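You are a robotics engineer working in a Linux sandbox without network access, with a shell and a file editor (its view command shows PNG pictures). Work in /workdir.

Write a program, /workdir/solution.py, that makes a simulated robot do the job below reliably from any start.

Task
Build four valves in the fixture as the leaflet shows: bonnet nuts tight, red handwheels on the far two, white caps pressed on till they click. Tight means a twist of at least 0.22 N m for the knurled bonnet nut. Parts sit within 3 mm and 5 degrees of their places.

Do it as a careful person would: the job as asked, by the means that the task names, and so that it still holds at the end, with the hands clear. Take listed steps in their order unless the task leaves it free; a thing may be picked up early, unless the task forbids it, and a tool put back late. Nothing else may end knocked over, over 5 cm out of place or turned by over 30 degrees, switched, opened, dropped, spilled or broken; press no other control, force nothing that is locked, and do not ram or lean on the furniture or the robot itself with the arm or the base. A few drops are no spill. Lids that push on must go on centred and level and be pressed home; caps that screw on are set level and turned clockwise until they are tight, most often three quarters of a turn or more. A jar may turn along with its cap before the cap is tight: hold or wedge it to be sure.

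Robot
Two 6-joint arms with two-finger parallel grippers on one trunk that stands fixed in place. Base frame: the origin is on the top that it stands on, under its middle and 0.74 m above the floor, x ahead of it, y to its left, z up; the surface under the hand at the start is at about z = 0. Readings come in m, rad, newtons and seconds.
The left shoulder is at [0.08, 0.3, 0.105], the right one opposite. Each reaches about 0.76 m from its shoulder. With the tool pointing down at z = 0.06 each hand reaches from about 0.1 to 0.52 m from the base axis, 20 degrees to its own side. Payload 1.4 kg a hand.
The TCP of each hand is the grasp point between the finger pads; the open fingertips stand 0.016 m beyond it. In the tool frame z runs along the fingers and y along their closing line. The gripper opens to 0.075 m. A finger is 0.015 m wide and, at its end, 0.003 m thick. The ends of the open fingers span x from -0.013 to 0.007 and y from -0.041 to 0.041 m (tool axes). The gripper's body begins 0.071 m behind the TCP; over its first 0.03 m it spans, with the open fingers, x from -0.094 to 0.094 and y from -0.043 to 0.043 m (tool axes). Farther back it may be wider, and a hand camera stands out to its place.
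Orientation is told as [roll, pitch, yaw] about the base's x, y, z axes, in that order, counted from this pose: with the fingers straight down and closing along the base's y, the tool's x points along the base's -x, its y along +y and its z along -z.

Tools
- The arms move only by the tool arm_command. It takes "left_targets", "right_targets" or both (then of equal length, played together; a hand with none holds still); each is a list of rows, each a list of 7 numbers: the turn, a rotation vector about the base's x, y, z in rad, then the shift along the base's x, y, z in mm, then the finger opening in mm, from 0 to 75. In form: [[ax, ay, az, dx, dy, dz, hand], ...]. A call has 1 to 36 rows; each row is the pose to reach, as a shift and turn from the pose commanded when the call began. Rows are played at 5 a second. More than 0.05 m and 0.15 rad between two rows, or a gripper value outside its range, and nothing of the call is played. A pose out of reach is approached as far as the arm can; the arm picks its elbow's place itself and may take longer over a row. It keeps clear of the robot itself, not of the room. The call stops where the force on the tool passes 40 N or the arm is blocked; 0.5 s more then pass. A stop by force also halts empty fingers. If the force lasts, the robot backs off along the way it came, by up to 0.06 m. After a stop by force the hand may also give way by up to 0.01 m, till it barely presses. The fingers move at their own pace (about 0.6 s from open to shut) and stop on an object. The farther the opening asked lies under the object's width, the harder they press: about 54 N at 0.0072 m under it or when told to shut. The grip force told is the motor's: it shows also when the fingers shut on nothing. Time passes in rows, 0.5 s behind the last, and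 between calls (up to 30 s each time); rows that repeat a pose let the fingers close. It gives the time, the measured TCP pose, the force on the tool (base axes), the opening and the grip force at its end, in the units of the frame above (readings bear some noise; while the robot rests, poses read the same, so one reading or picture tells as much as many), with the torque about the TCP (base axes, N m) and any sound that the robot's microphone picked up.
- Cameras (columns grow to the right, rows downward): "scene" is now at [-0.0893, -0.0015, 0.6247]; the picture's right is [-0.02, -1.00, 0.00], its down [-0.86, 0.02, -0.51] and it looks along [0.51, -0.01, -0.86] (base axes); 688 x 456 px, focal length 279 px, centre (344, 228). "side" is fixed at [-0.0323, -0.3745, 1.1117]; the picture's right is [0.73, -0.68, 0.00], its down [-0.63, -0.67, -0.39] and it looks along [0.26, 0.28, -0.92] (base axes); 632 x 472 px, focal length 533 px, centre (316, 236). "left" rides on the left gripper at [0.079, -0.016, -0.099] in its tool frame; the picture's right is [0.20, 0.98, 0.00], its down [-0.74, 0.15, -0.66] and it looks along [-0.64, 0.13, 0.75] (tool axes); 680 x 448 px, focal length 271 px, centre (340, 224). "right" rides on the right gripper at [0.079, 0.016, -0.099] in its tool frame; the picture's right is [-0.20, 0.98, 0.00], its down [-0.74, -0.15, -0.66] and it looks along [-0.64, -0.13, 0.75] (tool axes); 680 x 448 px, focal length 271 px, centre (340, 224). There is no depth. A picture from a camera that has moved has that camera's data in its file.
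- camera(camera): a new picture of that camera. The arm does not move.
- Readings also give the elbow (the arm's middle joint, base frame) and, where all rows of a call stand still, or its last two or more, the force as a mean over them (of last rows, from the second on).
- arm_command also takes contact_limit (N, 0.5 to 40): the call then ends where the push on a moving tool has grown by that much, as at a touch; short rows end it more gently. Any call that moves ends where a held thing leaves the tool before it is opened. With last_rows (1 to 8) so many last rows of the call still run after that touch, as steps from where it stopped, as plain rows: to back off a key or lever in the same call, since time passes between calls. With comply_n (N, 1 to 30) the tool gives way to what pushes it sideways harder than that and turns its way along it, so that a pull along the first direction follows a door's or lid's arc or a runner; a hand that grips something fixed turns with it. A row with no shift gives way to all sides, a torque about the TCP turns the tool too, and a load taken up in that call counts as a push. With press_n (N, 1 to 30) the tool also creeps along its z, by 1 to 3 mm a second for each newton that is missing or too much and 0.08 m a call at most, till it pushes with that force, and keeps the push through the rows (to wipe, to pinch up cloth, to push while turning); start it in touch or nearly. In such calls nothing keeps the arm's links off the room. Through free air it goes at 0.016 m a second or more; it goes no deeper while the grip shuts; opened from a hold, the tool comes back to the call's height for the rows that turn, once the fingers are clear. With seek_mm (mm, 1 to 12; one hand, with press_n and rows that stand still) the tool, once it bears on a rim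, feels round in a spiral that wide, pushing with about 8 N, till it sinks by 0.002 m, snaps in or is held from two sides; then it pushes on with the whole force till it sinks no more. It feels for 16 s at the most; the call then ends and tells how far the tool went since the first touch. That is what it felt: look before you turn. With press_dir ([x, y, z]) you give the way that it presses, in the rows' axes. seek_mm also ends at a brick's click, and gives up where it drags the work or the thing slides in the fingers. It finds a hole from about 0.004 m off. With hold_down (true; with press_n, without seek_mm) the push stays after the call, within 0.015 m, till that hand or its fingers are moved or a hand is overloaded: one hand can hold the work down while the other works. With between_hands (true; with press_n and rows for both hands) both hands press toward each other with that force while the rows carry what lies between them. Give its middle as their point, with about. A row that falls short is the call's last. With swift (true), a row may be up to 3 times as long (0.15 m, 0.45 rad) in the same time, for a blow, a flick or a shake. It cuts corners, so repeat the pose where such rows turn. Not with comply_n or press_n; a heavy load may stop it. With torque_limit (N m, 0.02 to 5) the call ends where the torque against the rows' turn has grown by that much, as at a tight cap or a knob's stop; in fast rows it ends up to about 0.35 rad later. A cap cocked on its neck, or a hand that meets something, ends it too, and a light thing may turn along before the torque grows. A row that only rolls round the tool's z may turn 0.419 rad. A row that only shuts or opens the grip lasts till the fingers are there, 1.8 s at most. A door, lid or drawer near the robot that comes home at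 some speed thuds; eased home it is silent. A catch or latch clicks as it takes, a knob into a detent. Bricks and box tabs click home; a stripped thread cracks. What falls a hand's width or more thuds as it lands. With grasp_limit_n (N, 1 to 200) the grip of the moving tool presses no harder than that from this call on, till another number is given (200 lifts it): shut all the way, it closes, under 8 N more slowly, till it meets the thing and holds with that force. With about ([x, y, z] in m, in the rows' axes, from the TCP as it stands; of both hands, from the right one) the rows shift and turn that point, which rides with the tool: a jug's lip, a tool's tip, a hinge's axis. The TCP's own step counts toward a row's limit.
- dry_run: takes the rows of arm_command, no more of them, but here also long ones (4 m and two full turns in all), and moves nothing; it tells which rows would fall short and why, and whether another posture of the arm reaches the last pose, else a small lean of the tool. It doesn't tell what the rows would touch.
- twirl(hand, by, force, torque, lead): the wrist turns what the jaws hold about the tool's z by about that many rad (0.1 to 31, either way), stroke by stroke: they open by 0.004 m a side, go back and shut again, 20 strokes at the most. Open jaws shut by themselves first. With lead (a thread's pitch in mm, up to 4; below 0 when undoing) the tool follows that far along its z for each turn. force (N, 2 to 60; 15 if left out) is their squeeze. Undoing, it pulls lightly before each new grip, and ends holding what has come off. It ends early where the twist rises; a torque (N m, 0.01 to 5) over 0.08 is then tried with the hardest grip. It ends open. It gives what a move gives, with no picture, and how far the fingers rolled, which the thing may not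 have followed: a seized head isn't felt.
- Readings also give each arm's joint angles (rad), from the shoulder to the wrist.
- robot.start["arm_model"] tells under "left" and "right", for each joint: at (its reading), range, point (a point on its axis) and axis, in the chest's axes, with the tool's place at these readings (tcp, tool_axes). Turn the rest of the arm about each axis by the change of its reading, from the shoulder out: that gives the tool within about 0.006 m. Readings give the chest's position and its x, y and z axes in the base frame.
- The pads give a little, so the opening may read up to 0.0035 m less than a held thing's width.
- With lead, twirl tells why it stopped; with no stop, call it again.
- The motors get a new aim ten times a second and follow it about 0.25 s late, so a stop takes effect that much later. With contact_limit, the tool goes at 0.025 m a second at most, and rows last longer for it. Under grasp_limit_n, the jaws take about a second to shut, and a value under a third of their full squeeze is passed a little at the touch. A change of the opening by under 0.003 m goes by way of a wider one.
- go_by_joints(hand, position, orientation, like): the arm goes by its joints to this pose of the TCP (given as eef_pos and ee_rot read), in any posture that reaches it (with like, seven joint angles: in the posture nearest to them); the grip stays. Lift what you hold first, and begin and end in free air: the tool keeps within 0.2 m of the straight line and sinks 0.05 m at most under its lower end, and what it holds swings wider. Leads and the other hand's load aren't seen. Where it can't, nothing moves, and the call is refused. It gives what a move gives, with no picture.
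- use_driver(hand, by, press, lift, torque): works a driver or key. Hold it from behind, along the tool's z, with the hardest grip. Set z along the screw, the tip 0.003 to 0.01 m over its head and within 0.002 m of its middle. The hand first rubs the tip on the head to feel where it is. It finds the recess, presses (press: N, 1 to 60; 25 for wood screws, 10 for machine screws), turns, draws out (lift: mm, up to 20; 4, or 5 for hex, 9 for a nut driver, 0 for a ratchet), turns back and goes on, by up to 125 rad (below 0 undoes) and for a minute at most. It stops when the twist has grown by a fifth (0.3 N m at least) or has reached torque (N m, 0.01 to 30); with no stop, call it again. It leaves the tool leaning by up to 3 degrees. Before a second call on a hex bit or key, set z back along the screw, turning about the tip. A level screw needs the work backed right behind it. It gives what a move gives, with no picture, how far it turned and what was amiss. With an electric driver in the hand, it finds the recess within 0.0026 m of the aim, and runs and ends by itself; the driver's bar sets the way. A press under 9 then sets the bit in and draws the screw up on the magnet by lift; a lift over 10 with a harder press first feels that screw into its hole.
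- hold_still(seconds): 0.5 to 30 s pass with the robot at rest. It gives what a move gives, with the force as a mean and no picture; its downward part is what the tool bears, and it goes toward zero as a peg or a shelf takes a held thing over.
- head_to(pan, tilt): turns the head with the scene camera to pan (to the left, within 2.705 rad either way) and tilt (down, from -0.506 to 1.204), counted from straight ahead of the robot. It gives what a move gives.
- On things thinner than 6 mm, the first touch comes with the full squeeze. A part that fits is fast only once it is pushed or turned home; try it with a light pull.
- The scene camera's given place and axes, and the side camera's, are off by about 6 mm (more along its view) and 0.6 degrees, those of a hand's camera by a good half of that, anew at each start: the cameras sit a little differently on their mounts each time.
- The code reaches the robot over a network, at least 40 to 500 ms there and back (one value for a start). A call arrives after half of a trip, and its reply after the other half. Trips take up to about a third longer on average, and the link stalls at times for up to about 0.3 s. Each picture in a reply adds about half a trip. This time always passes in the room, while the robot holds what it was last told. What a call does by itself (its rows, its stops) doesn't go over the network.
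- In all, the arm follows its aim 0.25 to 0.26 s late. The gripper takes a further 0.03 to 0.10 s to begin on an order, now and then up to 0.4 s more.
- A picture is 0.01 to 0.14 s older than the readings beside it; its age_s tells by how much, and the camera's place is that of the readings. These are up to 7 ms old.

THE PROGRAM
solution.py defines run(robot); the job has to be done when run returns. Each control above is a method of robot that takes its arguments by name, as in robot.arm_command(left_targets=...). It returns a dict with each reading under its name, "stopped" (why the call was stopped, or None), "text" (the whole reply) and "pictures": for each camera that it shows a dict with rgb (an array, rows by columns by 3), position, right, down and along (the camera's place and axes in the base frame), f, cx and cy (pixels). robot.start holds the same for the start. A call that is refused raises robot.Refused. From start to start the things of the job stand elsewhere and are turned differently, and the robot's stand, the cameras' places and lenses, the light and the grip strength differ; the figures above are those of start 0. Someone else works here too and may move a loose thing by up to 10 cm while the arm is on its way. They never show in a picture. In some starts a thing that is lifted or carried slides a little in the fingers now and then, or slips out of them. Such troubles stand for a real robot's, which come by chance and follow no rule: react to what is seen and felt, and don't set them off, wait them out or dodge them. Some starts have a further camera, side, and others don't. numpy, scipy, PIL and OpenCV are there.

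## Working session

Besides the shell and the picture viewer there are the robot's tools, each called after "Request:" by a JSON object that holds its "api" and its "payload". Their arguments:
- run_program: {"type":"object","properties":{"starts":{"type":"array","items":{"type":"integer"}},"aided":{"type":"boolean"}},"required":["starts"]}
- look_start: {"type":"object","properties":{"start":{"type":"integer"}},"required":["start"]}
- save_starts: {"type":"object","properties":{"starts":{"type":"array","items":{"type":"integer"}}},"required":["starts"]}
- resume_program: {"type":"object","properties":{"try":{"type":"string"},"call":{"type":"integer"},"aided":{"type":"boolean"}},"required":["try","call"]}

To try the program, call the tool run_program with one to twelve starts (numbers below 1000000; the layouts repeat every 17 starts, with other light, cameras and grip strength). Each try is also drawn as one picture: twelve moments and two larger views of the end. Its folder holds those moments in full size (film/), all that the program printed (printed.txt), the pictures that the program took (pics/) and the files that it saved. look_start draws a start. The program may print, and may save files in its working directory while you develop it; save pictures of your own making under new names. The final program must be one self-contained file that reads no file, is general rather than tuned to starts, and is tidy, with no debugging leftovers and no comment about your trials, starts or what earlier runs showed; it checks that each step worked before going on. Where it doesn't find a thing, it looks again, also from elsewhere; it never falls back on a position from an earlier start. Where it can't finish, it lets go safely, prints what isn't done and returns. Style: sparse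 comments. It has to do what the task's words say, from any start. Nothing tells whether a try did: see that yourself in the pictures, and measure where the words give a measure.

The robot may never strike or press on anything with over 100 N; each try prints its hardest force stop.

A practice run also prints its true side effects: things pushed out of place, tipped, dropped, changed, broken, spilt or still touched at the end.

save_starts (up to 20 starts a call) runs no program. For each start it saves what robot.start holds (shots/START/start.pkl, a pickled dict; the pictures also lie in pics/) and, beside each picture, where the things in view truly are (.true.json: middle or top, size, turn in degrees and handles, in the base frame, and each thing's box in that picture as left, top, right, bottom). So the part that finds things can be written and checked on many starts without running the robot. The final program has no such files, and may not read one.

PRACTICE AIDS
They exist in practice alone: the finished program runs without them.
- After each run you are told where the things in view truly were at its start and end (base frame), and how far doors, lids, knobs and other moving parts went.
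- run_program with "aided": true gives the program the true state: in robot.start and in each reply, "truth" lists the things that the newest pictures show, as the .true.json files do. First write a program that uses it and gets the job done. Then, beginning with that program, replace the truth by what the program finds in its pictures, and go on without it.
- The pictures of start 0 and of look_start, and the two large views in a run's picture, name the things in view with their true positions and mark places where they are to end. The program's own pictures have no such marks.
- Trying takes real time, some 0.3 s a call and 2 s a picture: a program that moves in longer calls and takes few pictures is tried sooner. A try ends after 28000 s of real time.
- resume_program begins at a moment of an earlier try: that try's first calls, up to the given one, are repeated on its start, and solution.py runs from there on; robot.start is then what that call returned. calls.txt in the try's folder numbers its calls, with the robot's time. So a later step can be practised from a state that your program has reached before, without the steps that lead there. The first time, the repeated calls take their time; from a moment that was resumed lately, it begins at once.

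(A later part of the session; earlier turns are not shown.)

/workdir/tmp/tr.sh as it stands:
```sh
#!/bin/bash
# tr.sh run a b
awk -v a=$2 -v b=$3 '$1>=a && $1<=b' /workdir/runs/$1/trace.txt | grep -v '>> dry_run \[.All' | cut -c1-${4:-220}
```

Request:
{"api": "run_program", "payload": {"starts": [19,22,24,26,28,33,34,35,37,38,44,5], "aided": true}}

```text
start 19: the program ran to its end; ended at 1407 s after 882 calls; force stops 0; side effects: none; picture: runs/019_start19/film.png
truly, at the start (base frame, m): nickel-plated valve body middle [0.233, 0.406, 0.025], turned -165.0 degrees; valve spindle middle [0.471, 0.112, 0.032], turned -110.0 degrees; red handwheel middle [0.448, -0.085, 0.007], turned 16.0 degrees; nickel-plated valve body middle [0.09, 0.14, 0.025], turned -26.0 degrees; valve spindle middle [0.401, 0.498, 0.032], turned -129.0 degrees; red handwheel middle [0.231, -0.274, 0.007], turned 7.0 degrees; nickel-plated valve body middle [0.213, -0.162, 0.025], turned -43.0 degrees; valve spindle middle [0.46, 0.174, 0.032], turned -93.0 degrees; blue handwheel middle [0.461, -0.397, 0.007], turned -157.0 degrees; nickel-plated valve body middle [0.162, -0.049, 0.025], turned 117.0 degrees; valve spindle middle [0.524, 0.305, 0.032], turned -142.0 degrees; blue handwheel middle [0.438, -0.221, 0.007], turned 113.0 degrees; knurled bonnet nut middle [0.503, 0.002, 0.009], turned -87.0 degrees; white spindle cap middle [0.178, 0.225, 0.007], turned -69.0 degrees; knurled bonnet nut middle [0.309, -0.104, 0.009], turned 66.0 degrees; white spindle cap middle [0.502, 0.219, 0.007], turned -77.0 degrees
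truly, at the end (base frame, m): nickel-plated valve body middle [0.358, 0.105, 0.039], turned -91.0 degrees; valve spindle middle [0.37, -0.006, 0.075], turned -117.0 degrees; red handwheel middle [0.369, 0.104, 0.09], turned -59.0 degrees; nickel-plated valve body middle [0.358, -0.005, 0.039], turned -91.0 degrees; valve spindle middle [0.274, 0.105, 0.075], turned 168.0 degrees; red handwheel middle [0.37, -0.006, 0.09], turned 82.0 degrees; nickel-plated valve body middle [0.262, -0.005, 0.039], turned -92.0 degrees; valve spindle middle [0.273, -0.005, 0.075], turned -139.0 degrees; blue handwheel middle [0.274, 0.105, 0.09], turned -96.0 degrees; nickel-plated valve body middle [0.262, 0.105, 0.039], turned -91.0 degrees; blue handwheel middle [0.273, -0.006, 0.09], turned 114.0 degrees; knurled bonnet nut middle [0.37, 0.104, 0.066], turned 61.0 degrees; white spindle cap middle [0.37, 0.104, 0.104], turned -8.0 degrees; knurled bonnet nut middle [0.274, 0.105, 0.066], turned -71.0 degrees; white spindle cap middle [0.273, -0.005, 0.104], turned -106.0 degrees; knurled bonnet nut middle [0.37, -0.006, 0.066], turned -27.0 degrees
body: done
spindle: done
nut: done
red wheel: done
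blue wheel: done
cap: done

start 22: the program ran to its end; ended at 2187 s after 1400 calls; force stops 1, the hardest at 40 N; side effects: none; picture: runs/019_start22/film.png
truly, at the start (base frame, m): nickel-plated valve body middle [0.264, 0.354, 0.025], turned -84.0 degrees; valve spindle middle [0.181, 0.229, 0.032], turned -88.0 degrees; red handwheel middle [0.244, -0.108, 0.007], turned 160.0 degrees; nickel-plated valve body middle [0.143, 0.133, 0.025], turned 83.0 degrees; valve spindle middle [0.587, 0.223, 0.032], turned 61.0 degrees; red handwheel middle [0.488, -0.317, 0.007], turned 162.0 degrees; nickel-plated valve body middle [0.176, -0.195, 0.025], turned 152.0 degrees; valve spindle middle [0.417, 0.218, 0.032], turned -92.0 degrees; blue handwheel middle [0.362, -0.385, 0.007], turned 150.0 degrees; nickel-plated valve body middle [0.273, -0.218, 0.025], turned 73.0 degrees; valve spindle middle [0.419, 0.264, 0.032], turned 113.0 degrees; blue handwheel middle [0.414, -0.144, 0.007], turned 140.0 degrees; knurled bonnet nut middle [0.18, -0.036, 0.009], turned -115.0 degrees; white spindle cap middle [0.441, 0.112, 0.007], turned -101.0 degrees; knurled bonnet nut middle [0.14, -0.107, 0.009], turned 66.0 degrees; white spindle cap middle [0.483, 0.068, 0.007], turned 54.0 degrees
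truly, at the end (base frame, m): nickel-plated valve body middle [0.262, 0.105, 0.039], turned -92.0 degrees; valve spindle middle [0.274, 0.105, 0.075], turned -150.0 degrees; red handwheel middle [0.37, 0.105, 0.09], turned 175.0 degrees; nickel-plated valve body middle [0.358, 0.105, 0.039], turned -91.0 degrees; valve spindle middle [0.274, -0.005, 0.075], turned -17.0 degrees; red handwheel middle [0.369, -0.006, 0.09], turned 163.0 degrees; nickel-plated valve body middle [0.358, -0.006, 0.039], turned -91.0 degrees; valve spindle middle [0.37, -0.006, 0.075], turned 139.0 degrees; blue handwheel middle [0.273, -0.005, 0.09], turned -166.0 degrees; nickel-plated valve body middle [0.262, -0.005, 0.039], turned -92.0 degrees; valve spindle middle [0.37, 0.105, 0.075], turned 86.0 degrees; blue handwheel middle [0.274, 0.105, 0.09], turned 168.0 degrees; knurled bonnet nut middle [0.37, 0.105, 0.066], turned 3.0 degrees; white spindle cap middle [0.274, -0.005, 0.104], turned -117.0 degrees; knurled bonnet nut middle [0.274, 0.105, 0.066], turned -85.0 degrees; white spindle cap middle [0.37, 0.105, 0.104], turned 83.0 degrees
the body does not go into its seat; trying again
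the spindle slipped out of the fingers; trying again
the spindle has turned in the fingers; trying again
the part is not where it was seen; trying again
the part is not where it was seen; trying again
the part is not where it was seen; trying again
the part is not where it was seen; trying again
the part is not where it was seen; trying again
the spindle slipped out of the fingers; trying again
the nut slipped out of the fingers; trying again
the fingers did not close on the cap; trying again
the part is not where it was seen; trying again
the part is not where it was seen; trying again
the part is not where it was seen; trying again
the part is not where it was seen; trying again
the part is not where it was seen; trying again
the part is not where it was seen; trying again
the part is not where it was seen; trying again
the part is not where it was seen; trying again
the part is not where it was seen; trying again
the part is not where it was seen; trying again
the part is not where it was seen; trying again
the part is not where it was seen; trying again
the part is not where it was seen; trying again
the part is not where it was seen; trying again
EXC Done('call cap')

start 24: the program ran to its end; ended at 1458 s after 828 calls; force stops 0; side effects: none; picture: runs/019_start24/film.png
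truly, at the start (base frame, m): nickel-plated valve body middle [-0.003, 0.456, 0.025], turned -116.0 degrees; valve spindle middle [0.4, 0.395, 0.032], turned -106.0 degrees; red handwheel middle [0.391, 0.064, 0.007], turned -23.0 degrees; nickel-plated valve body middle [0.179, 0.323, 0.025], turned 1.0 degrees; valve spindle middle [0.357, 0.316, 0.032], turned 23.0 degrees; red handwheel middle [0.358, -0.132, 0.007], turned -77.0 degrees; nickel-plated valve body middle [0.116, 0.003, 0.025], turned 139.0 degrees; valve spindle middle [0.332, 0.525, 0.032], turned 15.0 degrees; blue handwheel middle [0.341, -0.306, 0.007], turned -18.0 degrees; nickel-plated valve body middle [0.187, -0.296, 0.025], turned 114.0 degrees; valve spindle middle [0.021, 0.146, 0.032], turned -180.0 degrees; blue handwheel middle [0.052, -0.122, 0.007], turned 65.0 degrees; knurled bonnet nut middle [0.361, 0.218, 0.009], turned -121.0 degrees; white spindle cap middle [0.433, 0.479, 0.007], turned 114.0 degrees; knurled bonnet nut middle [0.292, -0.058, 0.009], turned -2.0 degrees; white spindle cap middle [0.375, 0.164, 0.007], turned 55.0 degrees
truly, at the end (base frame, m): nickel-plated valve body middle [0.258, 0.205, 0.039], turned -92.0 degrees; red handwheel middle [0.269, 0.205, 0.09], turned -67.0 degrees; nickel-plated valve body middle [0.258, 0.095, 0.039], turned -91.0 degrees; valve spindle middle [0.174, 0.095, 0.075], turned -25.0 degrees; red handwheel middle [0.27, 0.095, 0.09], turned -62.0 degrees; nickel-plated valve body middle [0.161, 0.205, 0.039], turned -91.0 degrees; valve spindle middle [0.27, 0.096, 0.075], turned -50.0 degrees; blue handwheel middle [0.174, 0.095, 0.09], turned 87.0 degrees; nickel-plated valve body middle [0.162, 0.095, 0.039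], turned -91.0 degrees; valve spindle middle [0.174, 0.204, 0.075], turned -147.0 degrees; blue handwheel middle [0.174, 0.204, 0.09], turned 36.0 degrees; knurled bonnet nut middle [0.174, 0.095, 0.066], turned 26.0 degrees; white spindle cap middle [0.27, 0.205, 0.104], turned 54.0 degrees; knurled bonnet nut middle [0.27, 0.205, 0.066], turned 175.0 degrees; white spindle cap middle [0.27, 0.096, 0.104], turned 85.0 degrees; knurled bonnet nut middle [0.27, 0.095, 0.066], turned 107.0 degrees
body: done
spindle: done
nut: done
red wheel: done
blue wheel: done
cap: done

start 26: the program ran to its end; ended at 1313 s after 796 calls; force stops 0; side effects: none; picture: runs/019_start26/film.png
truly, at the start (base frame, m): nickel-plated valve body middle [0.328, 0.23, 0.025], turned 166.0 degrees; valve spindle middle [0.474, -0.043, 0.032], turned -15.0 degrees; red handwheel middle [0.505, -0.332, 0.007], turned -61.0 degrees; nickel-plated valve body middle [0.121, 0.005, 0.025], turned -154.0 degrees; valve spindle middle [0.53, -0.042, 0.032], turned -149.0 degrees; red handwheel middle [0.121, -0.486, 0.007], turned -43.0 degrees; nickel-plated valve body middle [0.503, -0.237, 0.025], turned -47.0 degrees; valve spindle middle [0.204, -0.087, 0.032], turned -122.0 degrees; blue handwheel middle [0.379, -0.73, 0.007], turned -24.0 degrees; nickel-plated valve body middle [0.161, -0.365, 0.025], turned -92.0 degrees; valve spindle middle [0.275, -0.033, 0.032], turned -98.0 degrees; blue handwheel middle [0.355, -0.559, 0.007], turned -125.0 degrees; knurled bonnet nut middle [0.429, -0.122, 0.009], turned 177.0 degrees; white spindle cap middle [0.175, -0.172, 0.007], turned 26.0 degrees; knurled bonnet nut middle [0.356, -0.45, 0.009], turned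 -78.0 degrees; white spindle cap middle [0.414, -0.042, 0.007], turned 144.0 degrees
truly, at the end (base frame, m): nickel-plated valve body middle [0.358, -0.195, 0.039], turned -91.0 degrees; valve spindle middle [0.369, -0.305, 0.075], turned -17.0 degrees; red handwheel middle [0.369, -0.195, 0.09], turned -75.0 degrees; nickel-plated valve body middle [0.262, -0.195, 0.039], turned -91.0 degrees; valve spindle middle [0.369, -0.195, 0.075], turned -150.0 degrees; red handwheel middle [0.369, -0.305, 0.09], turned -29.0 degrees; nickel-plated valve body middle [0.262, -0.305, 0.039], turned -92.0 degrees; valve spindle middle [0.274, -0.305, 0.075], turned 179.0 degrees; blue handwheel middle [0.274, -0.195, 0.09], turned 36.0 degrees; nickel-plated valve body middle [0.358, -0.305, 0.039], turned -91.0 degrees; valve spindle middle [0.274, -0.195, 0.075], turned -98.0 degrees; blue handwheel middle [0.273, -0.305, 0.09], turned -96.0 degrees; knurled bonnet nut middle [0.37, -0.305, 0.066], turned -35.0 degrees; white spindle cap middle [0.274, -0.305, 0.104], turned -79.0 degrees; knurled bonnet nut middle [0.274, -0.195, 0.066], turned 131.0 degrees; white spindle cap middle [0.274, -0.195, 0.104], turned 159.0 degrees
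the body slipped out of the fingers; trying again
the body slipped out of the fingers; trying again
body: done
spindle: done
nut: done
red wheel: done
blue wheel: done
cap: done

start 28: the program ran to its end; ended at 1630 s after 1114 calls; force stops 0; side effects: none; picture: runs/019_start28/film.png
truly, at the start (base frame, m): nickel-plated valve body middle [0.341, 0.48, 0.025], turned 177.0 degrees; valve spindle middle [0.167, 0.013, 0.032], turned 175.0 degrees; red handwheel middle [0.442, -0.014, 0.007], turned -11.0 degrees; nickel-plated valve body middle [0.501, 0.394, 0.025], turned -116.0 degrees; valve spindle middle [0.506, 0.307, 0.032], turned -131.0 degrees; red handwheel middle [0.523, -0.249, 0.007], turned -61.0 degrees; nickel-plated valve body middle [0.214, -0.217, 0.025], turned 151.0 degrees; valve spindle middle [0.268, 0.23, 0.032], turned 59.0 degrees; blue handwheel middle [0.431, -0.435, 0.007], turned -25.0 degrees; nickel-plated valve body middle [0.271, -0.357, 0.025], turned -14.0 degrees; valve spindle middle [0.42, 0.191, 0.032], turned -135.0 degrees; blue handwheel middle [0.344, -0.133, 0.007], turned 179.0 degrees; knurled bonnet nut middle [0.521, -0.013, 0.009], turned -134.0 degrees; white spindle cap middle [0.103, 0.168, 0.007], turned 145.0 degrees; knurled bonnet nut middle [0.458, 0.108, 0.009], turned 44.0 degrees; white spindle cap middle [0.522, 0.058, 0.007], turned -56.0 degrees
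truly, at the end (base frame, m): nickel-plated valve body middle [0.358, 0.105, 0.039], turned -91.0 degrees; valve spindle middle [0.274, -0.005, 0.075], turned 158.0 degrees; red handwheel middle [0.369, 0.106, 0.09], turned -56.0 degrees; nickel-plated valve body middle [0.262, 0.105, 0.039], turned -91.0 degrees; red handwheel middle [0.369, -0.004, 0.09], turned -44.0 degrees; nickel-plated valve body middle [0.262, -0.005, 0.039], turned -91.0 degrees; valve spindle middle [0.273, 0.105, 0.075], turned 28.0 degrees; blue handwheel middle [0.273, -0.006, 0.09], turned 5.0 degrees; nickel-plated valve body middle [0.358, -0.005, 0.039], turned -91.0 degrees; valve spindle middle [0.37, -0.004, 0.075], turned -158.0 degrees; blue handwheel middle [0.273, 0.105, 0.09], turned 150.0 degrees; knurled bonnet nut middle [0.37, 0.105, 0.066], turned 164.0 degrees; white spindle cap middle [0.37, -0.004, 0.104], turned 130.0 degrees; knurled bonnet nut middle [0.274, 0.105, 0.066], turned -154.0 degrees; white spindle cap middle [0.37, 0.106, 0.104], turned -25.0 degrees; knurled bonnet nut middle [0.274, -0.006, 0.066], turned 165.0 degrees
the nut does not go into its seat; trying again
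the cap has turned in the fingers; trying again
body: done
spindle: done
nut: done
red wheel: done
blue wheel: done
cap: done

start 33: the program ran to its end; ended at 1483 s after 947 calls; force stops 0; side effects: none; picture: runs/019_start33/film.png
truly, at the start (base frame, m): nickel-plated valve body middle [0.302, 0.197, 0.025], turned -2.0 degrees; valve spindle middle [0.522, 0.067, 0.032], turned 139.0 degrees; red handwheel middle [0.462, -0.244, 0.007], turned 17.0 degrees; nickel-plated valve body middle [0.145, -0.16, 0.025], turned -8.0 degrees; valve spindle middle [0.238, 0.02, 0.032], turned -10.0 degrees; red handwheel middle [0.287, -0.62, 0.007], turned -123.0 degrees; nickel-plated valve body middle [0.204, -0.333, 0.025], turned 63.0 degrees; valve spindle middle [0.277, -0.033, 0.032], turned 126.0 degrees; blue handwheel middle [0.589, -0.588, 0.007], turned -107.0 degrees; nickel-plated valve body middle [0.119, -0.451, 0.025], turned 147.0 degrees; valve spindle middle [0.42, 0.029, 0.037], turned 88.0 degrees; blue handwheel middle [0.45, -0.416, 0.007], turned -118.0 degrees; knurled bonnet nut middle [0.287, -0.409, 0.009], turned 134.0 degrees; white spindle cap middle [0.377, 0.172, 0.007], turned 24.0 degrees; knurled bonnet nut middle [0.453, -0.094, 0.009], turned -171.0 degrees; white spindle cap middle [0.057, 0.065, 0.007], turned 18.0 degrees
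truly, at the end (base frame, m): nickel-plated valve body middle [0.358, -0.205, 0.039], turned -91.0 degrees; valve spindle middle [0.274, -0.095, 0.075], turned 101.0 degrees; red handwheel middle [0.37, -0.096, 0.09], turned 31.0 degrees; nickel-plated valve body middle [0.262, -0.095, 0.039], turned -91.0 degrees; valve spindle middle [0.274, -0.205, 0.075], turned -14.0 degrees; red handwheel middle [0.37, -0.204, 0.09], turned -63.0 degrees; nickel-plated valve body middle [0.358, -0.095, 0.039], turned -91.0 degrees; valve spindle middle [0.37, -0.204, 0.075], turned 50.0 degrees; blue handwheel middle [0.274, -0.096, 0.09], turned -62.0 degrees; nickel-plated valve body middle [0.262, -0.205, 0.039], turned -92.0 degrees; valve spindle middle [0.37, -0.096, 0.075], turned 100.0 degrees; blue handwheel middle [0.274, -0.205, 0.09], turned -105.0 degrees; knurled bonnet nut middle [0.37, -0.205, 0.066], turned -35.0 degrees; white spindle cap middle [0.37, -0.096, 0.104], turned -66.0 degrees; knurled bonnet nut middle [0.37, -0.095, 0.066], turned 53.0 degrees; white spindle cap middle [0.37, -0.204, 0.104], turned 18.0 degrees
no clear way; trying again
body: done
spindle: done
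nut: done
red wheel: done
blue wheel: done
cap: done

start 34: the program ran to its end; ended at 1301 s after 772 calls; force stops 0; side effects: none; picture: runs/019_start34/film.png
truly, at the start (base frame, m): nickel-plated valve body middle [0.154, 0.183, 0.025], turned 84.0 degrees; valve spindle middle [0.23, 0.155, 0.032], turned -124.0 degrees; red handwheel middle [0.504, -0.164, 0.007], turned -139.0 degrees; nickel-plated valve body middle [0.507, 0.026, 0.025], turned -171.0 degrees; valve spindle middle [0.149, -0.073, 0.032], turned 61.0 degrees; red handwheel middle [0.428, -0.568, 0.007], turned 162.0 degrees; nickel-plated valve body middle [0.215, -0.239, 0.025], turned 51.0 degrees; valve spindle middle [0.305, 0.235, 0.032], turned 175.0 degrees; blue handwheel middle [0.407, -0.482, 0.007], turned -148.0 degrees; nickel-plated valve body middle [0.561, -0.4, 0.025], turned 163.0 degrees; valve spindle middle [0.432, 0.195, 0.032], turned -13.0 degrees; blue handwheel middle [0.473, -0.246, 0.007], turned 26.0 degrees; knurled bonnet nut middle [0.149, -0.138, 0.009], turned -115.0 degrees; white spindle cap middle [0.341, 0.38, 0.007], turned 129.0 degrees; knurled bonnet nut middle [0.351, -0.222, 0.009], turned 127.0 degrees; white spindle cap middle [0.141, 0.283, 0.007], turned 174.0 degrees
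truly, at the end (base frame, m): nickel-plated valve body middle [0.262, 0.005, 0.039], turned -92.0 degrees; valve spindle middle [0.274, 0.006, 0.075], turned -154.0 degrees; red handwheel middle [0.37, -0.106, 0.09], turned -155.0 degrees; nickel-plated valve body middle [0.358, 0.004, 0.039], turned -91.0 degrees; valve spindle middle [0.369, 0.005, 0.075], turned 108.0 degrees; red handwheel middle [0.369, 0.005, 0.09], turned -92.0 degrees; nickel-plated valve body middle [0.358, -0.105, 0.039], turned -91.0 degrees; valve spindle middle [0.37, -0.106, 0.075], turned 139.0 degrees; blue handwheel middle [0.273, 0.006, 0.09], turned -104.0 degrees; nickel-plated valve body middle [0.262, -0.105, 0.039], turned -92.0 degrees; valve spindle middle [0.274, -0.105, 0.075], turned -28.0 degrees; blue handwheel middle [0.274, -0.105, 0.09], turned 26.0 degrees; knurled bonnet nut middle [0.274, 0.005, 0.066], turned 78.0 degrees; white spindle cap middle [0.274, 0.006, 0.104], turned 24.0 degrees; knurled bonnet nut middle [0.37, 0.004, 0.066], turned -11.0 degrees; white spindle cap middle [0.37, -0.106, 0.104], turned 144.0 degrees
the body is not between the fingers; trying again
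body: done
spindle: done
nut: done
red wheel: done
blue wheel: done
cap: done

start 35: the program ran to its end; ended at 1528 s after 761 calls; force stops 0; side effects: none; picture: runs/019_start35/film.png
truly, at the start (base frame, m): nickel-plated valve body middle [0.484, 0.385, 0.025], turned -83.0 degrees; valve spindle middle [0.22, 0.519, 0.032], turned -30.0 degrees; red handwheel middle [0.324, -0.056, 0.007], turned 78.0 degrees; nickel-plated valve body middle [0.411, -0.028, 0.025], turned -99.0 degrees; valve spindle middle [0.411, 0.34, 0.032], turned -153.0 degrees; red handwheel middle [0.503, -0.23, 0.007], turned 5.0 degrees; nickel-plated valve body middle [0.065, 0.112, 0.025], turned -145.0 degrees; blue handwheel middle [0.427, -0.331, 0.007], turned 127.0 degrees; nickel-plated valve body middle [0.027, -0.15, 0.025], turned 105.0 degrees; valve spindle middle [0.279, 0.539, 0.032], turned 68.0 degrees; blue handwheel middle [0.427, -0.164, 0.007], turned -68.0 degrees; knurled bonnet nut middle [0.209, -0.143, 0.009], turned 146.0 degrees; white spindle cap middle [0.36, 0.517, 0.007], turned -34.0 degrees; knurled bonnet nut middle [0.091, -0.051, 0.009], turned -114.0 degrees; white spindle cap middle [0.401, 0.226, 0.007], turned 88.0 degrees; knurled bonnet nut middle [0.491, -0.095, 0.009], turned 167.0 degrees
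truly, at the end (base frame, m): nickel-plated valve body middle [0.212, 0.155, 0.039], turned -91.0 degrees; valve spindle middle [0.32, 0.044, 0.075], turned -123.0 degrees; red handwheel middle [0.32, 0.156, 0.09], turned 78.0 degrees; nickel-plated valve body middle [0.212, 0.045, 0.039], turned -91.0 degrees; valve spindle middle [0.32, 0.156, 0.075], turned -180.0 degrees; red handwheel middle [0.319, 0.044, 0.09], turned 64.0 degrees; nickel-plated valve body middle [0.308, 0.155, 0.039], turned -91.0 degrees; blue handwheel middle [0.223, 0.044, 0.09], turned 172.0 degrees; nickel-plated valve body middle [0.308, 0.044, 0.039], turned -91.0 degrees; valve spindle middle [0.224, 0.045, 0.075], turned -24.0 degrees; blue handwheel middle [0.224, 0.155, 0.09], turned -22.0 degrees; knurled bonnet nut middle [0.224, 0.155, 0.066], turned -21.0 degrees; white spindle cap middle [0.32, 0.156, 0.104], turned -125.0 degrees; knurled bonnet nut middle [0.32, 0.155, 0.066], turned -14.0 degrees; white spindle cap middle [0.224, 0.155, 0.104], turned 73.0 degrees; knurled bonnet nut middle [0.32, 0.044, 0.066], turned 32.0 degrees
the part is not where it was seen; trying again
body: done
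spindle: done
nut: done
red wheel: done
blue wheel: done
cap: done

start 37: the program ran to its end; ended at 1462 s after 831 calls; force stops 0; side effects: none; picture: runs/019_start37/film.png
truly, at the start (base frame, m): nickel-plated valve body middle [0.169, 0.116, 0.025], turned -71.0 degrees; valve spindle middle [0.213, 0.204, 0.032], turned -11.0 degrees; red handwheel middle [0.465, 0.005, 0.007], turned 54.0 degrees; nickel-plated valve body middle [0.481, 0.335, 0.025], turned -169.0 degrees; valve spindle middle [0.199, 0.372, 0.032], turned -134.0 degrees; red handwheel middle [0.308, -0.329, 0.007], turned -5.0 degrees; nickel-plated valve body middle [0.306, -0.161, 0.025], turned -15.0 degrees; valve spindle middle [0.136, 0.178, 0.015], turned -115.0 degrees; blue handwheel middle [0.437, -0.351, 0.007], turned -51.0 degrees; nickel-plated valve body middle [0.156, -0.005, 0.025], turned 163.0 degrees; valve spindle middle [0.434, 0.206, 0.032], turned 106.0 degrees; blue handwheel middle [0.414, -0.226, 0.007], turned -36.0 degrees; knurled bonnet nut middle [0.513, -0.156, 0.009], turned -9.0 degrees; white spindle cap middle [0.469, 0.445, 0.007], turned -37.0 degrees; knurled bonnet nut middle [0.152, -0.173, 0.009], turned 154.0 degrees; white spindle cap middle [0.437, 0.096, 0.007], turned 164.0 degrees
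truly, at the end (base frame, m): nickel-plated valve body middle [0.262, 0.105, 0.039], turned -92.0 degrees; valve spindle middle [0.275, -0.006, 0.075], turned 13.0 degrees; red handwheel middle [0.37, 0.104, 0.09], turned 84.0 degrees; nickel-plated valve body middle [0.262, -0.005, 0.039], turned -92.0 degrees; valve spindle middle [0.274, 0.105, 0.075], turned 105.0 degrees; red handwheel middle [0.37, -0.006, 0.09], turned 41.0 degrees; nickel-plated valve body middle [0.358, -0.006, 0.039], turned -91.0 degrees; valve spindle middle [0.37, -0.005, 0.075], turned -106.0 degrees; blue handwheel middle [0.274, -0.006, 0.09], turned -20.0 degrees; nickel-plated valve body middle [0.358, 0.105, 0.039], turned -91.0 degrees; valve spindle middle [0.37, 0.104, 0.075], turned 89.0 degrees; blue handwheel middle [0.274, 0.105, 0.09], turned -6.0 degrees; knurled bonnet nut middle [0.274, -0.006, 0.066], turned -163.0 degrees; white spindle cap middle [0.274, 0.105, 0.104], turned -97.0 degrees; knurled bonnet nut middle [0.274, 0.105, 0.066], turned -76.0 degrees; white spindle cap middle [0.37, -0.005, 0.104], turned 163.0 degrees
body: done
spindle: done
nut: done
red wheel: done
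blue wheel: done
cap: done

start 38: the program ran to its end; ended at 1497 s after 787 calls; force stops 0; side effects: none; picture: runs/019_start38/film.png
truly, at the start (base frame, m): nickel-plated valve body middle [0.07, 0.47, 0.025], turned -130.0 degrees; valve spindle middle [0.201, 0.61, 0.032], turned 130.0 degrees; red handwheel middle [0.446, 0.172, 0.007], turned 154.0 degrees; nickel-plated valve body middle [0.459, 0.642, 0.025], turned 62.0 degrees; valve spindle middle [0.416, 0.409, 0.032], turned 159.0 degrees; red handwheel middle [0.442, -0.123, 0.007], turned -137.0 degrees; nickel-plated valve body middle [0.167, 0.244, 0.025], turned -82.0 degrees; valve spindle middle [0.198, 0.326, 0.032], turned -47.0 degrees; blue handwheel middle [0.254, -0.259, 0.007], turned -162.0 degrees; nickel-plated valve body middle [0.338, 0.004, 0.025], turned -68.0 degrees; valve spindle middle [0.475, 0.259, 0.032], turned 66.0 degrees; blue handwheel middle [0.456, 0.074, 0.007], turned 47.0 degrees; knurled bonnet nut middle [0.208, 0.126, 0.009], turned 131.0 degrees; white spindle cap middle [0.5, 0.414, 0.007], turned 71.0 degrees; knurled bonnet nut middle [0.499, -0.005, 0.009], turned -178.0 degrees; white spindle cap middle [0.302, 0.485, 0.007], turned -20.0 degrees
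truly, at the end (base frame, m): nickel-plated valve body middle [0.358, 0.305, 0.039], turned -91.0 degrees; valve spindle middle [0.274, 0.305, 0.075], turned 51.0 degrees; red handwheel middle [0.37, 0.306, 0.09], turned 139.0 degrees; nickel-plated valve body middle [0.357, 0.195, 0.039], turned -91.0 degrees; valve spindle middle [0.37, 0.305, 0.075], turned 172.0 degrees; red handwheel middle [0.37, 0.195, 0.09], turned -122.0 degrees; nickel-plated valve body middle [0.262, 0.305, 0.039], turned -92.0 degrees; valve spindle middle [0.37, 0.195, 0.075], turned -125.0 degrees; blue handwheel middle [0.274, 0.195, 0.09], turned -12.0 degrees; nickel-plated valve body middle [0.262, 0.195, 0.039], turned -92.0 degrees; valve spindle middle [0.275, 0.195, 0.075], turned 32.0 degrees; blue handwheel middle [0.274, 0.305, 0.09], turned 62.0 degrees; knurled bonnet nut middle [0.274, 0.195, 0.066], turned -144.0 degrees; white spindle cap middle [0.274, 0.305, 0.104], turned 86.0 degrees; knurled bonnet nut middle [0.37, 0.195, 0.066], turned -30.0 degrees; white spindle cap middle [0.37, 0.195, 0.104], turned -35.0 degrees
the body slipped out of the fingers; trying again
body: done
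spindle: done
nut: done
red wheel: done
blue wheel: done
cap: done

start 44: the program ran to its end; ended at 1578 s after 967 calls; force stops 0; side effects: none; picture: runs/019_start44/film.png
truly, at the start (base frame, m): nickel-plated valve body middle [0.153, 0.04, 0.025], turned 96.0 degrees; valve spindle middle [0.401, 0.153, 0.032], turned 66.0 degrees; red handwheel middle [0.405, -0.41, 0.007], turned 153.0 degrees; nickel-plated valve body middle [0.491, 0.072, 0.025], turned -35.0 degrees; valve spindle middle [0.506, -0.248, 0.032], turned -91.0 degrees; red handwheel middle [0.378, -0.684, 0.007], turned -124.0 degrees; nickel-plated valve body middle [0.155, -0.418, 0.025], turned 45.0 degrees; valve spindle middle [0.229, 0.191, 0.032], turned -97.0 degrees; blue handwheel middle [0.477, -0.68, 0.007], turned -104.0 degrees; nickel-plated valve body middle [0.127, -0.532, 0.025], turned -33.0 degrees; valve spindle middle [0.033, -0.14, 0.015], turned 6.0 degrees; blue handwheel middle [0.38, -0.504, 0.007], turned -131.0 degrees; knurled bonnet nut middle [0.175, -0.123, 0.009], turned -135.0 degrees; white spindle cap middle [0.258, -0.071, 0.007], turned -173.0 degrees; knurled bonnet nut middle [0.506, -0.319, 0.009], turned 120.0 degrees; white spindle cap middle [0.495, -0.129, 0.007], turned -98.0 degrees
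truly, at the end (base frame, m): nickel-plated valve body middle [0.262, -0.305, 0.039], turned -91.0 degrees; valve spindle middle [0.371, -0.305, 0.075], turned 15.0 degrees; red handwheel middle [0.37, -0.305, 0.09], turned -177.0 degrees; nickel-plated valve body middle [0.262, -0.196, 0.039], turned -91.0 degrees; valve spindle middle [0.274, -0.305, 0.075], turned -101.0 degrees; red handwheel middle [0.369, -0.195, 0.09], turned -65.0 degrees; nickel-plated valve body middle [0.358, -0.195, 0.039], turned -91.0 degrees; valve spindle middle [0.274, -0.196, 0.075], turned -142.0 degrees; blue handwheel middle [0.274, -0.196, 0.09], turned -16.0 degrees; nickel-plated valve body middle [0.358, -0.305, 0.039], turned -91.0 degrees; valve spindle middle [0.37, -0.195, 0.075], turned -110.0 degrees; blue handwheel middle [0.273, -0.304, 0.09], turned -102.0 degrees; knurled bonnet nut middle [0.274, -0.196, 0.066], turned 57.0 degrees; white spindle cap middle [0.274, -0.305, 0.104], turned 141.0 degrees; knurled bonnet nut middle [0.274, -0.305, 0.066], turned -123.0 degrees; white spindle cap middle [0.274, -0.196, 0.104], turned -83.0 degrees
no way to get at the spindle; trying again
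body: done
spindle: done
nut: done
red wheel: done
blue wheel: done
cap: done

start 5: the program ran to its end; ended at 1612 s after 972 calls; force stops 1, the hardest at 40 N; side effects: none; picture: runs/019_start5/film.png
truly, at the start (base frame, m): nickel-plated valve body middle [0.264, 0.354, 0.025], turned -84.0 degrees; valve spindle middle [0.181, 0.229, 0.032], turned -88.0 degrees; red handwheel middle [0.244, -0.108, 0.007], turned 160.0 degrees; nickel-plated valve body middle [0.143, 0.133, 0.025], turned 83.0 degrees; valve spindle middle [0.587, 0.223, 0.032], turned 61.0 degrees; red handwheel middle [0.488, -0.317, 0.007], turned 162.0 degrees; nickel-plated valve body middle [0.176, -0.195, 0.025], turned 152.0 degrees; valve spindle middle [0.417, 0.218, 0.032], turned -92.0 degrees; blue handwheel middle [0.362, -0.385, 0.007], turned 150.0 degrees; nickel-plated valve body middle [0.273, -0.218, 0.025], turned 73.0 degrees; valve spindle middle [0.419, 0.264, 0.032], turned 113.0 degrees; blue handwheel middle [0.414, -0.144, 0.007], turned 140.0 degrees; knurled bonnet nut middle [0.18, -0.036, 0.009], turned -115.0 degrees; white spindle cap middle [0.441, 0.112, 0.007], turned -101.0 degrees; knurled bonnet nut middle [0.14, -0.107, 0.009], turned 66.0 degrees; white spindle cap middle [0.483, 0.068, 0.007], turned 54.0 degrees
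truly, at the end (base frame, m): nickel-plated valve body middle [0.262, 0.105, 0.039], turned -91.0 degrees; valve spindle middle [0.274, 0.105, 0.075], turned -146.0 degrees; red handwheel middle [0.369, 0.106, 0.09], turned 175.0 degrees; nickel-plated valve body middle [0.358, 0.105, 0.039], turned -91.0 degrees; valve spindle middle [0.369, -0.006, 0.075], turned 14.0 degrees; red handwheel middle [0.369, -0.005, 0.09], turned 163.0 degrees; nickel-plated valve body middle [0.358, -0.005, 0.039], turned -92.0 degrees; valve spindle middle [0.369, 0.105, 0.075], turned -60.0 degrees; blue handwheel middle [0.274, -0.005, 0.09], turned -164.0 degrees; nickel-plated valve body middle [0.262, -0.005, 0.039], turned -91.0 degrees; valve spindle middle [0.274, -0.005, 0.075], turned 51.0 degrees; blue handwheel middle [0.274, 0.105, 0.09], turned 170.0 degrees; knurled bonnet nut middle [0.37, 0.105, 0.066], turned 4.0 degrees; white spindle cap middle [0.274, -0.005, 0.104], turned -116.0 degrees; knurled bonnet nut middle [0.274, 0.105, 0.066], turned -72.0 degrees; white spindle cap middle [0.369, 0.105, 0.104], turned 99.0 degrees
the cap is not between the fingers; trying again
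the part is not where it was seen; trying again
the fingers did not close on the cap; trying again
the part is not where it was seen; trying again
the part is not where it was seen; trying again
no way to get at the cap; trying again
the part is not where it was seen; trying again
no way to get at the cap; trying again
giving up: not every cap could be found and fitted
body: done
spindle: done
nut: done
red wheel: done
blue wheel: done
cap: NOT DONE at far right
```

```bash
cd /workdir/tmp; grep -n -E "FETCH.* cap" ../runs/019_start5/trace.txt | head -20; ./tr.sh 019_start5 760 980 200 | grep -v " sink \|every row\|aligned\|press\|sunk\|sight" | tail -90
```

```text
416:689 FETCH left cap [539.6 241.6 7.6]
421:701 FETCH left cap [471.9 175.7 7.4]
438:720 FETCH left cap [489.5 74.2 7.6]
456:741 FETCH left cap [447.7 118.4 7.7]
473:764 FETCH left cap [539.5 240.2 8.0]
476:773 FETCH left cap [115.3 253.1 7.1]
489:794 FETCH left cap [539.5 240.2 8.0]
492:802 FETCH left cap [539.5 240.2 8.0]
495:810 FETCH left cap [104.0 247.3 7.2]
503:823 FETCH left cap [539.5 240.2 8.0]
506:831 FETCH left cap [104.0 247.3 7.2]
511:839 FETCH SEARCH cap [array([0.104, 0.247, 0.007]), array([0.539, 0.24 , 0.008])]
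512:846 FETCH SEARCH cap [array([0.104, 0.247, 0.007]), array([0.539, 0.24 , 0.008])]
513:872 FETCH SEARCH cap [array([0.104, 0.248, 0.007]), array([0.539, 0.24 , 0.008])]
514:902 FETCH SEARCH cap [array([0.104, 0.248, 0.007]), array([0.539, 0.24 , 0.008])]
515:908 FETCH SEARCH cap [array([0.104, 0.248, 0.007]), array([0.539, 0.24 , 0.008])]
516:939 FETCH SEARCH cap [array([0.104, 0.248, 0.007]), array([0.539, 0.24 , 0.008])]
764 mounted cap 3 [-0.67 -0.02 0.61] 0.00 0.93 57
764 FETCH left cap [539.5 240.2 8.0]
766 hover cap False cap [539.5 240.2 8.0] [0.00 0.00 0.00] 1.16 tilt 0.07
766 TROUBLE the part is not where it was seen
773 FETCH left cap [115.3 253.1 7.1]
776 hover cap True cap [115.3 253.1 7.1] [-0.38 -0.02 0.82] 0.92 tilt 0.04
778 plan None [280.0 240.0 0.0] lean -0.71 -0.71 tilt 0.04 0.00
780 close look [2.10 -0.36 0.30] 1.07 0.78
785    >> arm_command ['stopped in row 1 (left hand): the force on the tool passed its limit at 40 N (the readings are from after the stop); the commanded pose is now the measured one']
785 grip 0.00 [-2.0 -2.9 10.5] [-0.27 0.33 0.74 -0.24 -0.18 0.18]
785 TROUBLE the fingers did not close on the cap
787    >> arm_command ["left hand out of reach, approached as far as the arm can: row 1 (row 1: the arm would meet the robot's body; short by 0.012 m and 0.017 rad)"]
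788    >> arm_command ["left hand out of reach, approached as far as the arm can: row 1 (row 1: the arm would meet the robot's body; short by 0.005 m and 0.0 rad)"]
789    >> dry_run ["left hand would fall short: row 1, 2, 3 (row 1: the arm would meet the robot's body; short by 0.017 m and 0.052 rad; another posture of the arm reaches the last pose)"]
794 FETCH left cap [539.5 240.2 8.0]
796 hover cap False cap [539.5 240.2 8.0] [0.00 0.00 0.00] 0.86 tilt 0.07
796 TROUBLE the part is not where it was seen
802 FETCH left cap [539.5 240.2 8.0]
804 hover cap False cap [539.5 240.2 8.0] [0.00 0.00 0.00] 0.56 tilt 0.07
804 TROUBLE the part is not where it was seen
810 FETCH left cap [104.0 247.3 7.2]
811    >> dry_run ["left hand would fall short: row 18 (row 18: the arm would meet the robot's body; short by 0.021 m and 0.07 rad; no clear posture reaches the last pose from here)"]
812    >> dry_run ["left hand would fall short: row 18 (row 18: the arm would meet the robot's body; short by 0.024 m and 0.07 rad; no clear posture reaches the last pose from here)"]
813    >> dry_run ["left hand would fall short: row 18, 19 (row 18: the arm would meet the robot's body; short by 0.004 m and 0.0 rad; no clear posture reaches the last pose from here)"]
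814    >> dry_run ["left hand would fall short: row 18, 19 (row 18: the arm would meet the robot's body; short by 0.016 m and 0.0 rad; no clear posture reaches the last pose from here)"]
815    >> dry_run ["left hand would fall short: row 14, 15, 16, 17, 18 (row 14: the arm would meet the robot's body; short by 0.004 m and 0.017 rad; no clear posture reaches the last pose from here)"]
816    >> dry_run ["left hand would fall short: row 13, 14, 15, 16, 17, 18 (row 13: the arm would meet the robot's body; short by 0.007 m and 0.035 rad; no clear posture reaches the last pose from her
816 TROUBLE no way to get at the cap
823 FETCH left cap [539.5 240.2 8.0]
825 hover cap False cap [539.5 240.2 8.0] [0.00 0.00 0.00] 0.26 tilt 0.07
825 TROUBLE the part is not where it was seen
831 FETCH left cap [104.0 247.3 7.2]
831 PUSH
832    >> dry_run ["left hand would fall short: row 17, 18 (row 17: the arm would meet the robot's body; short by 0.013 m and 0.017 rad; no clear posture reaches the last pose from here)"]
833    >> dry_run ["left hand would fall short: row 16, 17, 18, 19, 20, 21 (row 16: the arm would meet the robot's body; short by 0.006 m and 0.035 rad; no clear posture reaches the last pose from her
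833 TROUBLE no way to get at the cap
839 FETCH SEARCH cap [array([0.104, 0.247, 0.007]), array([0.539, 0.24 , 0.008])]
846 FETCH SEARCH cap [array([0.104, 0.247, 0.007]), array([0.539, 0.24 , 0.008])]
872 FETCH SEARCH cap [array([0.104, 0.248, 0.007]), array([0.539, 0.24 , 0.008])]
902 FETCH SEARCH cap [array([0.104, 0.248, 0.007]), array([0.539, 0.24 , 0.008])]
908 FETCH SEARCH cap [array([0.104, 0.248, 0.007]), array([0.539, 0.24 , 0.008])]
939 FETCH SEARCH cap [array([0.104, 0.248, 0.007]), array([0.539, 0.24 , 0.008])]
972 GIVING UP not every cap could be found and fitted
```

```bash
cd /workdir/tmp && grep -E "FETCH|FASTEN|PUSH|SLID|TROUBLE|GIVING|>> arm" ../runs/019_start22/trace.txt | cut -c1-170 | head -120
```

```text
78 FETCH right body [256.7 -212.7 26.1]
104 FETCH right body [165.0 -201.7 24.5]
130 FETCH left body [275.5 357.8 23.0]
156 FETCH left body [128.2 138.2 23.2]
333 TROUBLE the body does not go into its seat
344 FETCH left body [120.1 62.1 25.5]
364 FETCH left spindle [179.3 232.6 32.2]
388 FETCH left spindle [415.6 220.8 31.9]
398    >> arm_command ['stopped in row 7 (left hand): the held thing left the tool; the commanded pose is now the measured one']
398 TROUBLE the spindle slipped out of the fingers
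405 FETCH left spindle [418.1 265.6 32.5]
416 TROUBLE the spindle has turned in the fingers
425 FETCH left spindle [584.6 225.7 31.7]
448 FETCH left spindle [119.6 39.7 32.0]
470 FETCH left spindle [463.2 238.2 15.6]
472 TROUBLE the part is not where it was seen
478 FETCH left spindle [463.2 238.2 15.6]
480 TROUBLE the part is not where it was seen
487 FETCH left spindle [463.2 238.2 15.6]
489 TROUBLE the part is not where it was seen
496 FETCH left spindle [463.2 238.2 15.6]
498 TROUBLE the part is not where it was seen
504 FETCH left spindle [463.2 238.2 15.6]
506 TROUBLE the part is not where it was seen
512 FETCH left spindle [375.8 199.0 15.6]
512 PUSH
524 FETCH left spindle [424.1 199.6 14.3]
534    >> arm_command ['stopped in row 9 (left hand): the held thing left the tool; the commanded pose is now the measured one']
534 TROUBLE the spindle slipped out of the fingers
540 FETCH left spindle [412.6 214.5 14.5]
559 FETCH left spindle [120.6 40.1 32.0]
581 FETCH left nut [136.4 -102.7 8.8]
596    >> arm_command ['stopped in row 8 (left hand): the held thing left the tool; the commanded pose is now the measured one']
596 TROUBLE the nut slipped out of the fingers
604 FETCH left nut [133.1 -101.0 9.4]
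657 FASTEN left nut [270.6 107.9 71.0]
687    >> arm_command ['stopped in row 16 (left hand): the torque grew by the amount asked; the commanded pose is now the measured one']
702 FETCH left nut [178.7 -31.4 9.5]
775 FASTEN left nut [366.8 107.8 71.1]
808    >> arm_command ['stopped in row 16 (left hand): the torque grew by the amount asked; the commanded pose is now the measured one']
819 FETCH right nut [201.4 -347.6 9.8]
834 hold 0.56 0.86 SLID [1.06 0.04 -0.89] [-0.00 0.04 0.00]
853 FASTEN right nut [270.2 -2.4 71.6]
882    >> arm_command ['stopped in row 16 (right hand): the torque grew by the amount asked; the commanded pose is now the measured one']
894 FETCH right nut [383.6 -232.9 9.1]
934 FASTEN right nut [365.9 -2.9 72.1]
966    >> arm_command ['stopped in row 16 (right hand): the torque grew by the amount asked; the commanded pose is now the measured one']
980 FETCH right red wheel [483.9 -317.0 6.9]
1009 FETCH left red wheel [240.3 -105.7 6.7]
1032 FETCH right blue wheel [355.8 -383.4 6.6]
1053 FETCH right blue wheel [411.1 -142.8 6.7]
1129 FETCH left cap [530.2 234.9 7.4]
1146    >> arm_command ['heard: snap']
1149 FETCH left cap [480.2 69.4 7.2]
1166    >> arm_command ['heard: snap']
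1169 FETCH left cap [439.0 113.5 7.4]
1187    >> arm_command ['heard: snap']
1191 FETCH left cap [107.9 249.8 7.0]
1203    >> arm_command ['stopped in row 1 (left hand): the force on the tool passed its limit at 40 N (the readings are from after the stop); the commanded pose is now th
1203 TROUBLE the fingers did not close on the cap
1210 FETCH left cap [107.6 249.8 7.3]
1213 TROUBLE the part is not where it was seen
1220 FETCH left cap [107.6 249.8 7.3]
1223 TROUBLE the part is not where it was seen
1230 FETCH left cap [-32.5 602.9 7.2]
1233 TROUBLE the part is not where it was seen
1239 FETCH left cap [-32.5 602.9 7.2]
1242 TROUBLE the part is not where it was seen
1249 FETCH left cap [-32.5 602.9 7.2]
1252 TROUBLE the part is not where it was seen
1258 FETCH left cap [-32.5 602.9 7.2]
1261 TROUBLE the part is not where it was seen
1267 FETCH left cap [107.6 249.8 7.3]
1270 TROUBLE the part is not where it was seen
1277 FETCH left cap [-35.2 602.1 7.2]
1280 TROUBLE the part is not where it was seen
1286 FETCH left cap [107.6 249.8 7.3]
1289 TROUBLE the part is not where it was seen
1296 FETCH SEARCH cap [array([0.108, 0.25 , 0.007]), array([-0.037,  0.605,  0.007])]
1303 FETCH SEARCH cap [array([0.108, 0.25 , 0.007]), array([-0.037,  0.605,  0.007])]
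1331 FETCH left cap [72.0 620.4 7.2]
1334 TROUBLE the part is not where it was seen
1341 FETCH left cap [72.0 620.4 7.2]
1344 TROUBLE the part is not where it was seen
1351 FETCH left cap [72.0 620.4 7.2]
1354 TROUBLE the part is not where it was seen
1360 FETCH left cap [72.0 620.4 7.2]
1363 TROUBLE the part is not where it was seen
1369 FETCH left cap [72.0 620.4 7.2]
1372 TROUBLE the part is not where it was seen
1378 FETCH SEARCH cap [array([0.108, 0.25 , 0.007]), array([-0.037,  0.605,  0.007]), array([0.072, 0.62 , 0.007])]
```

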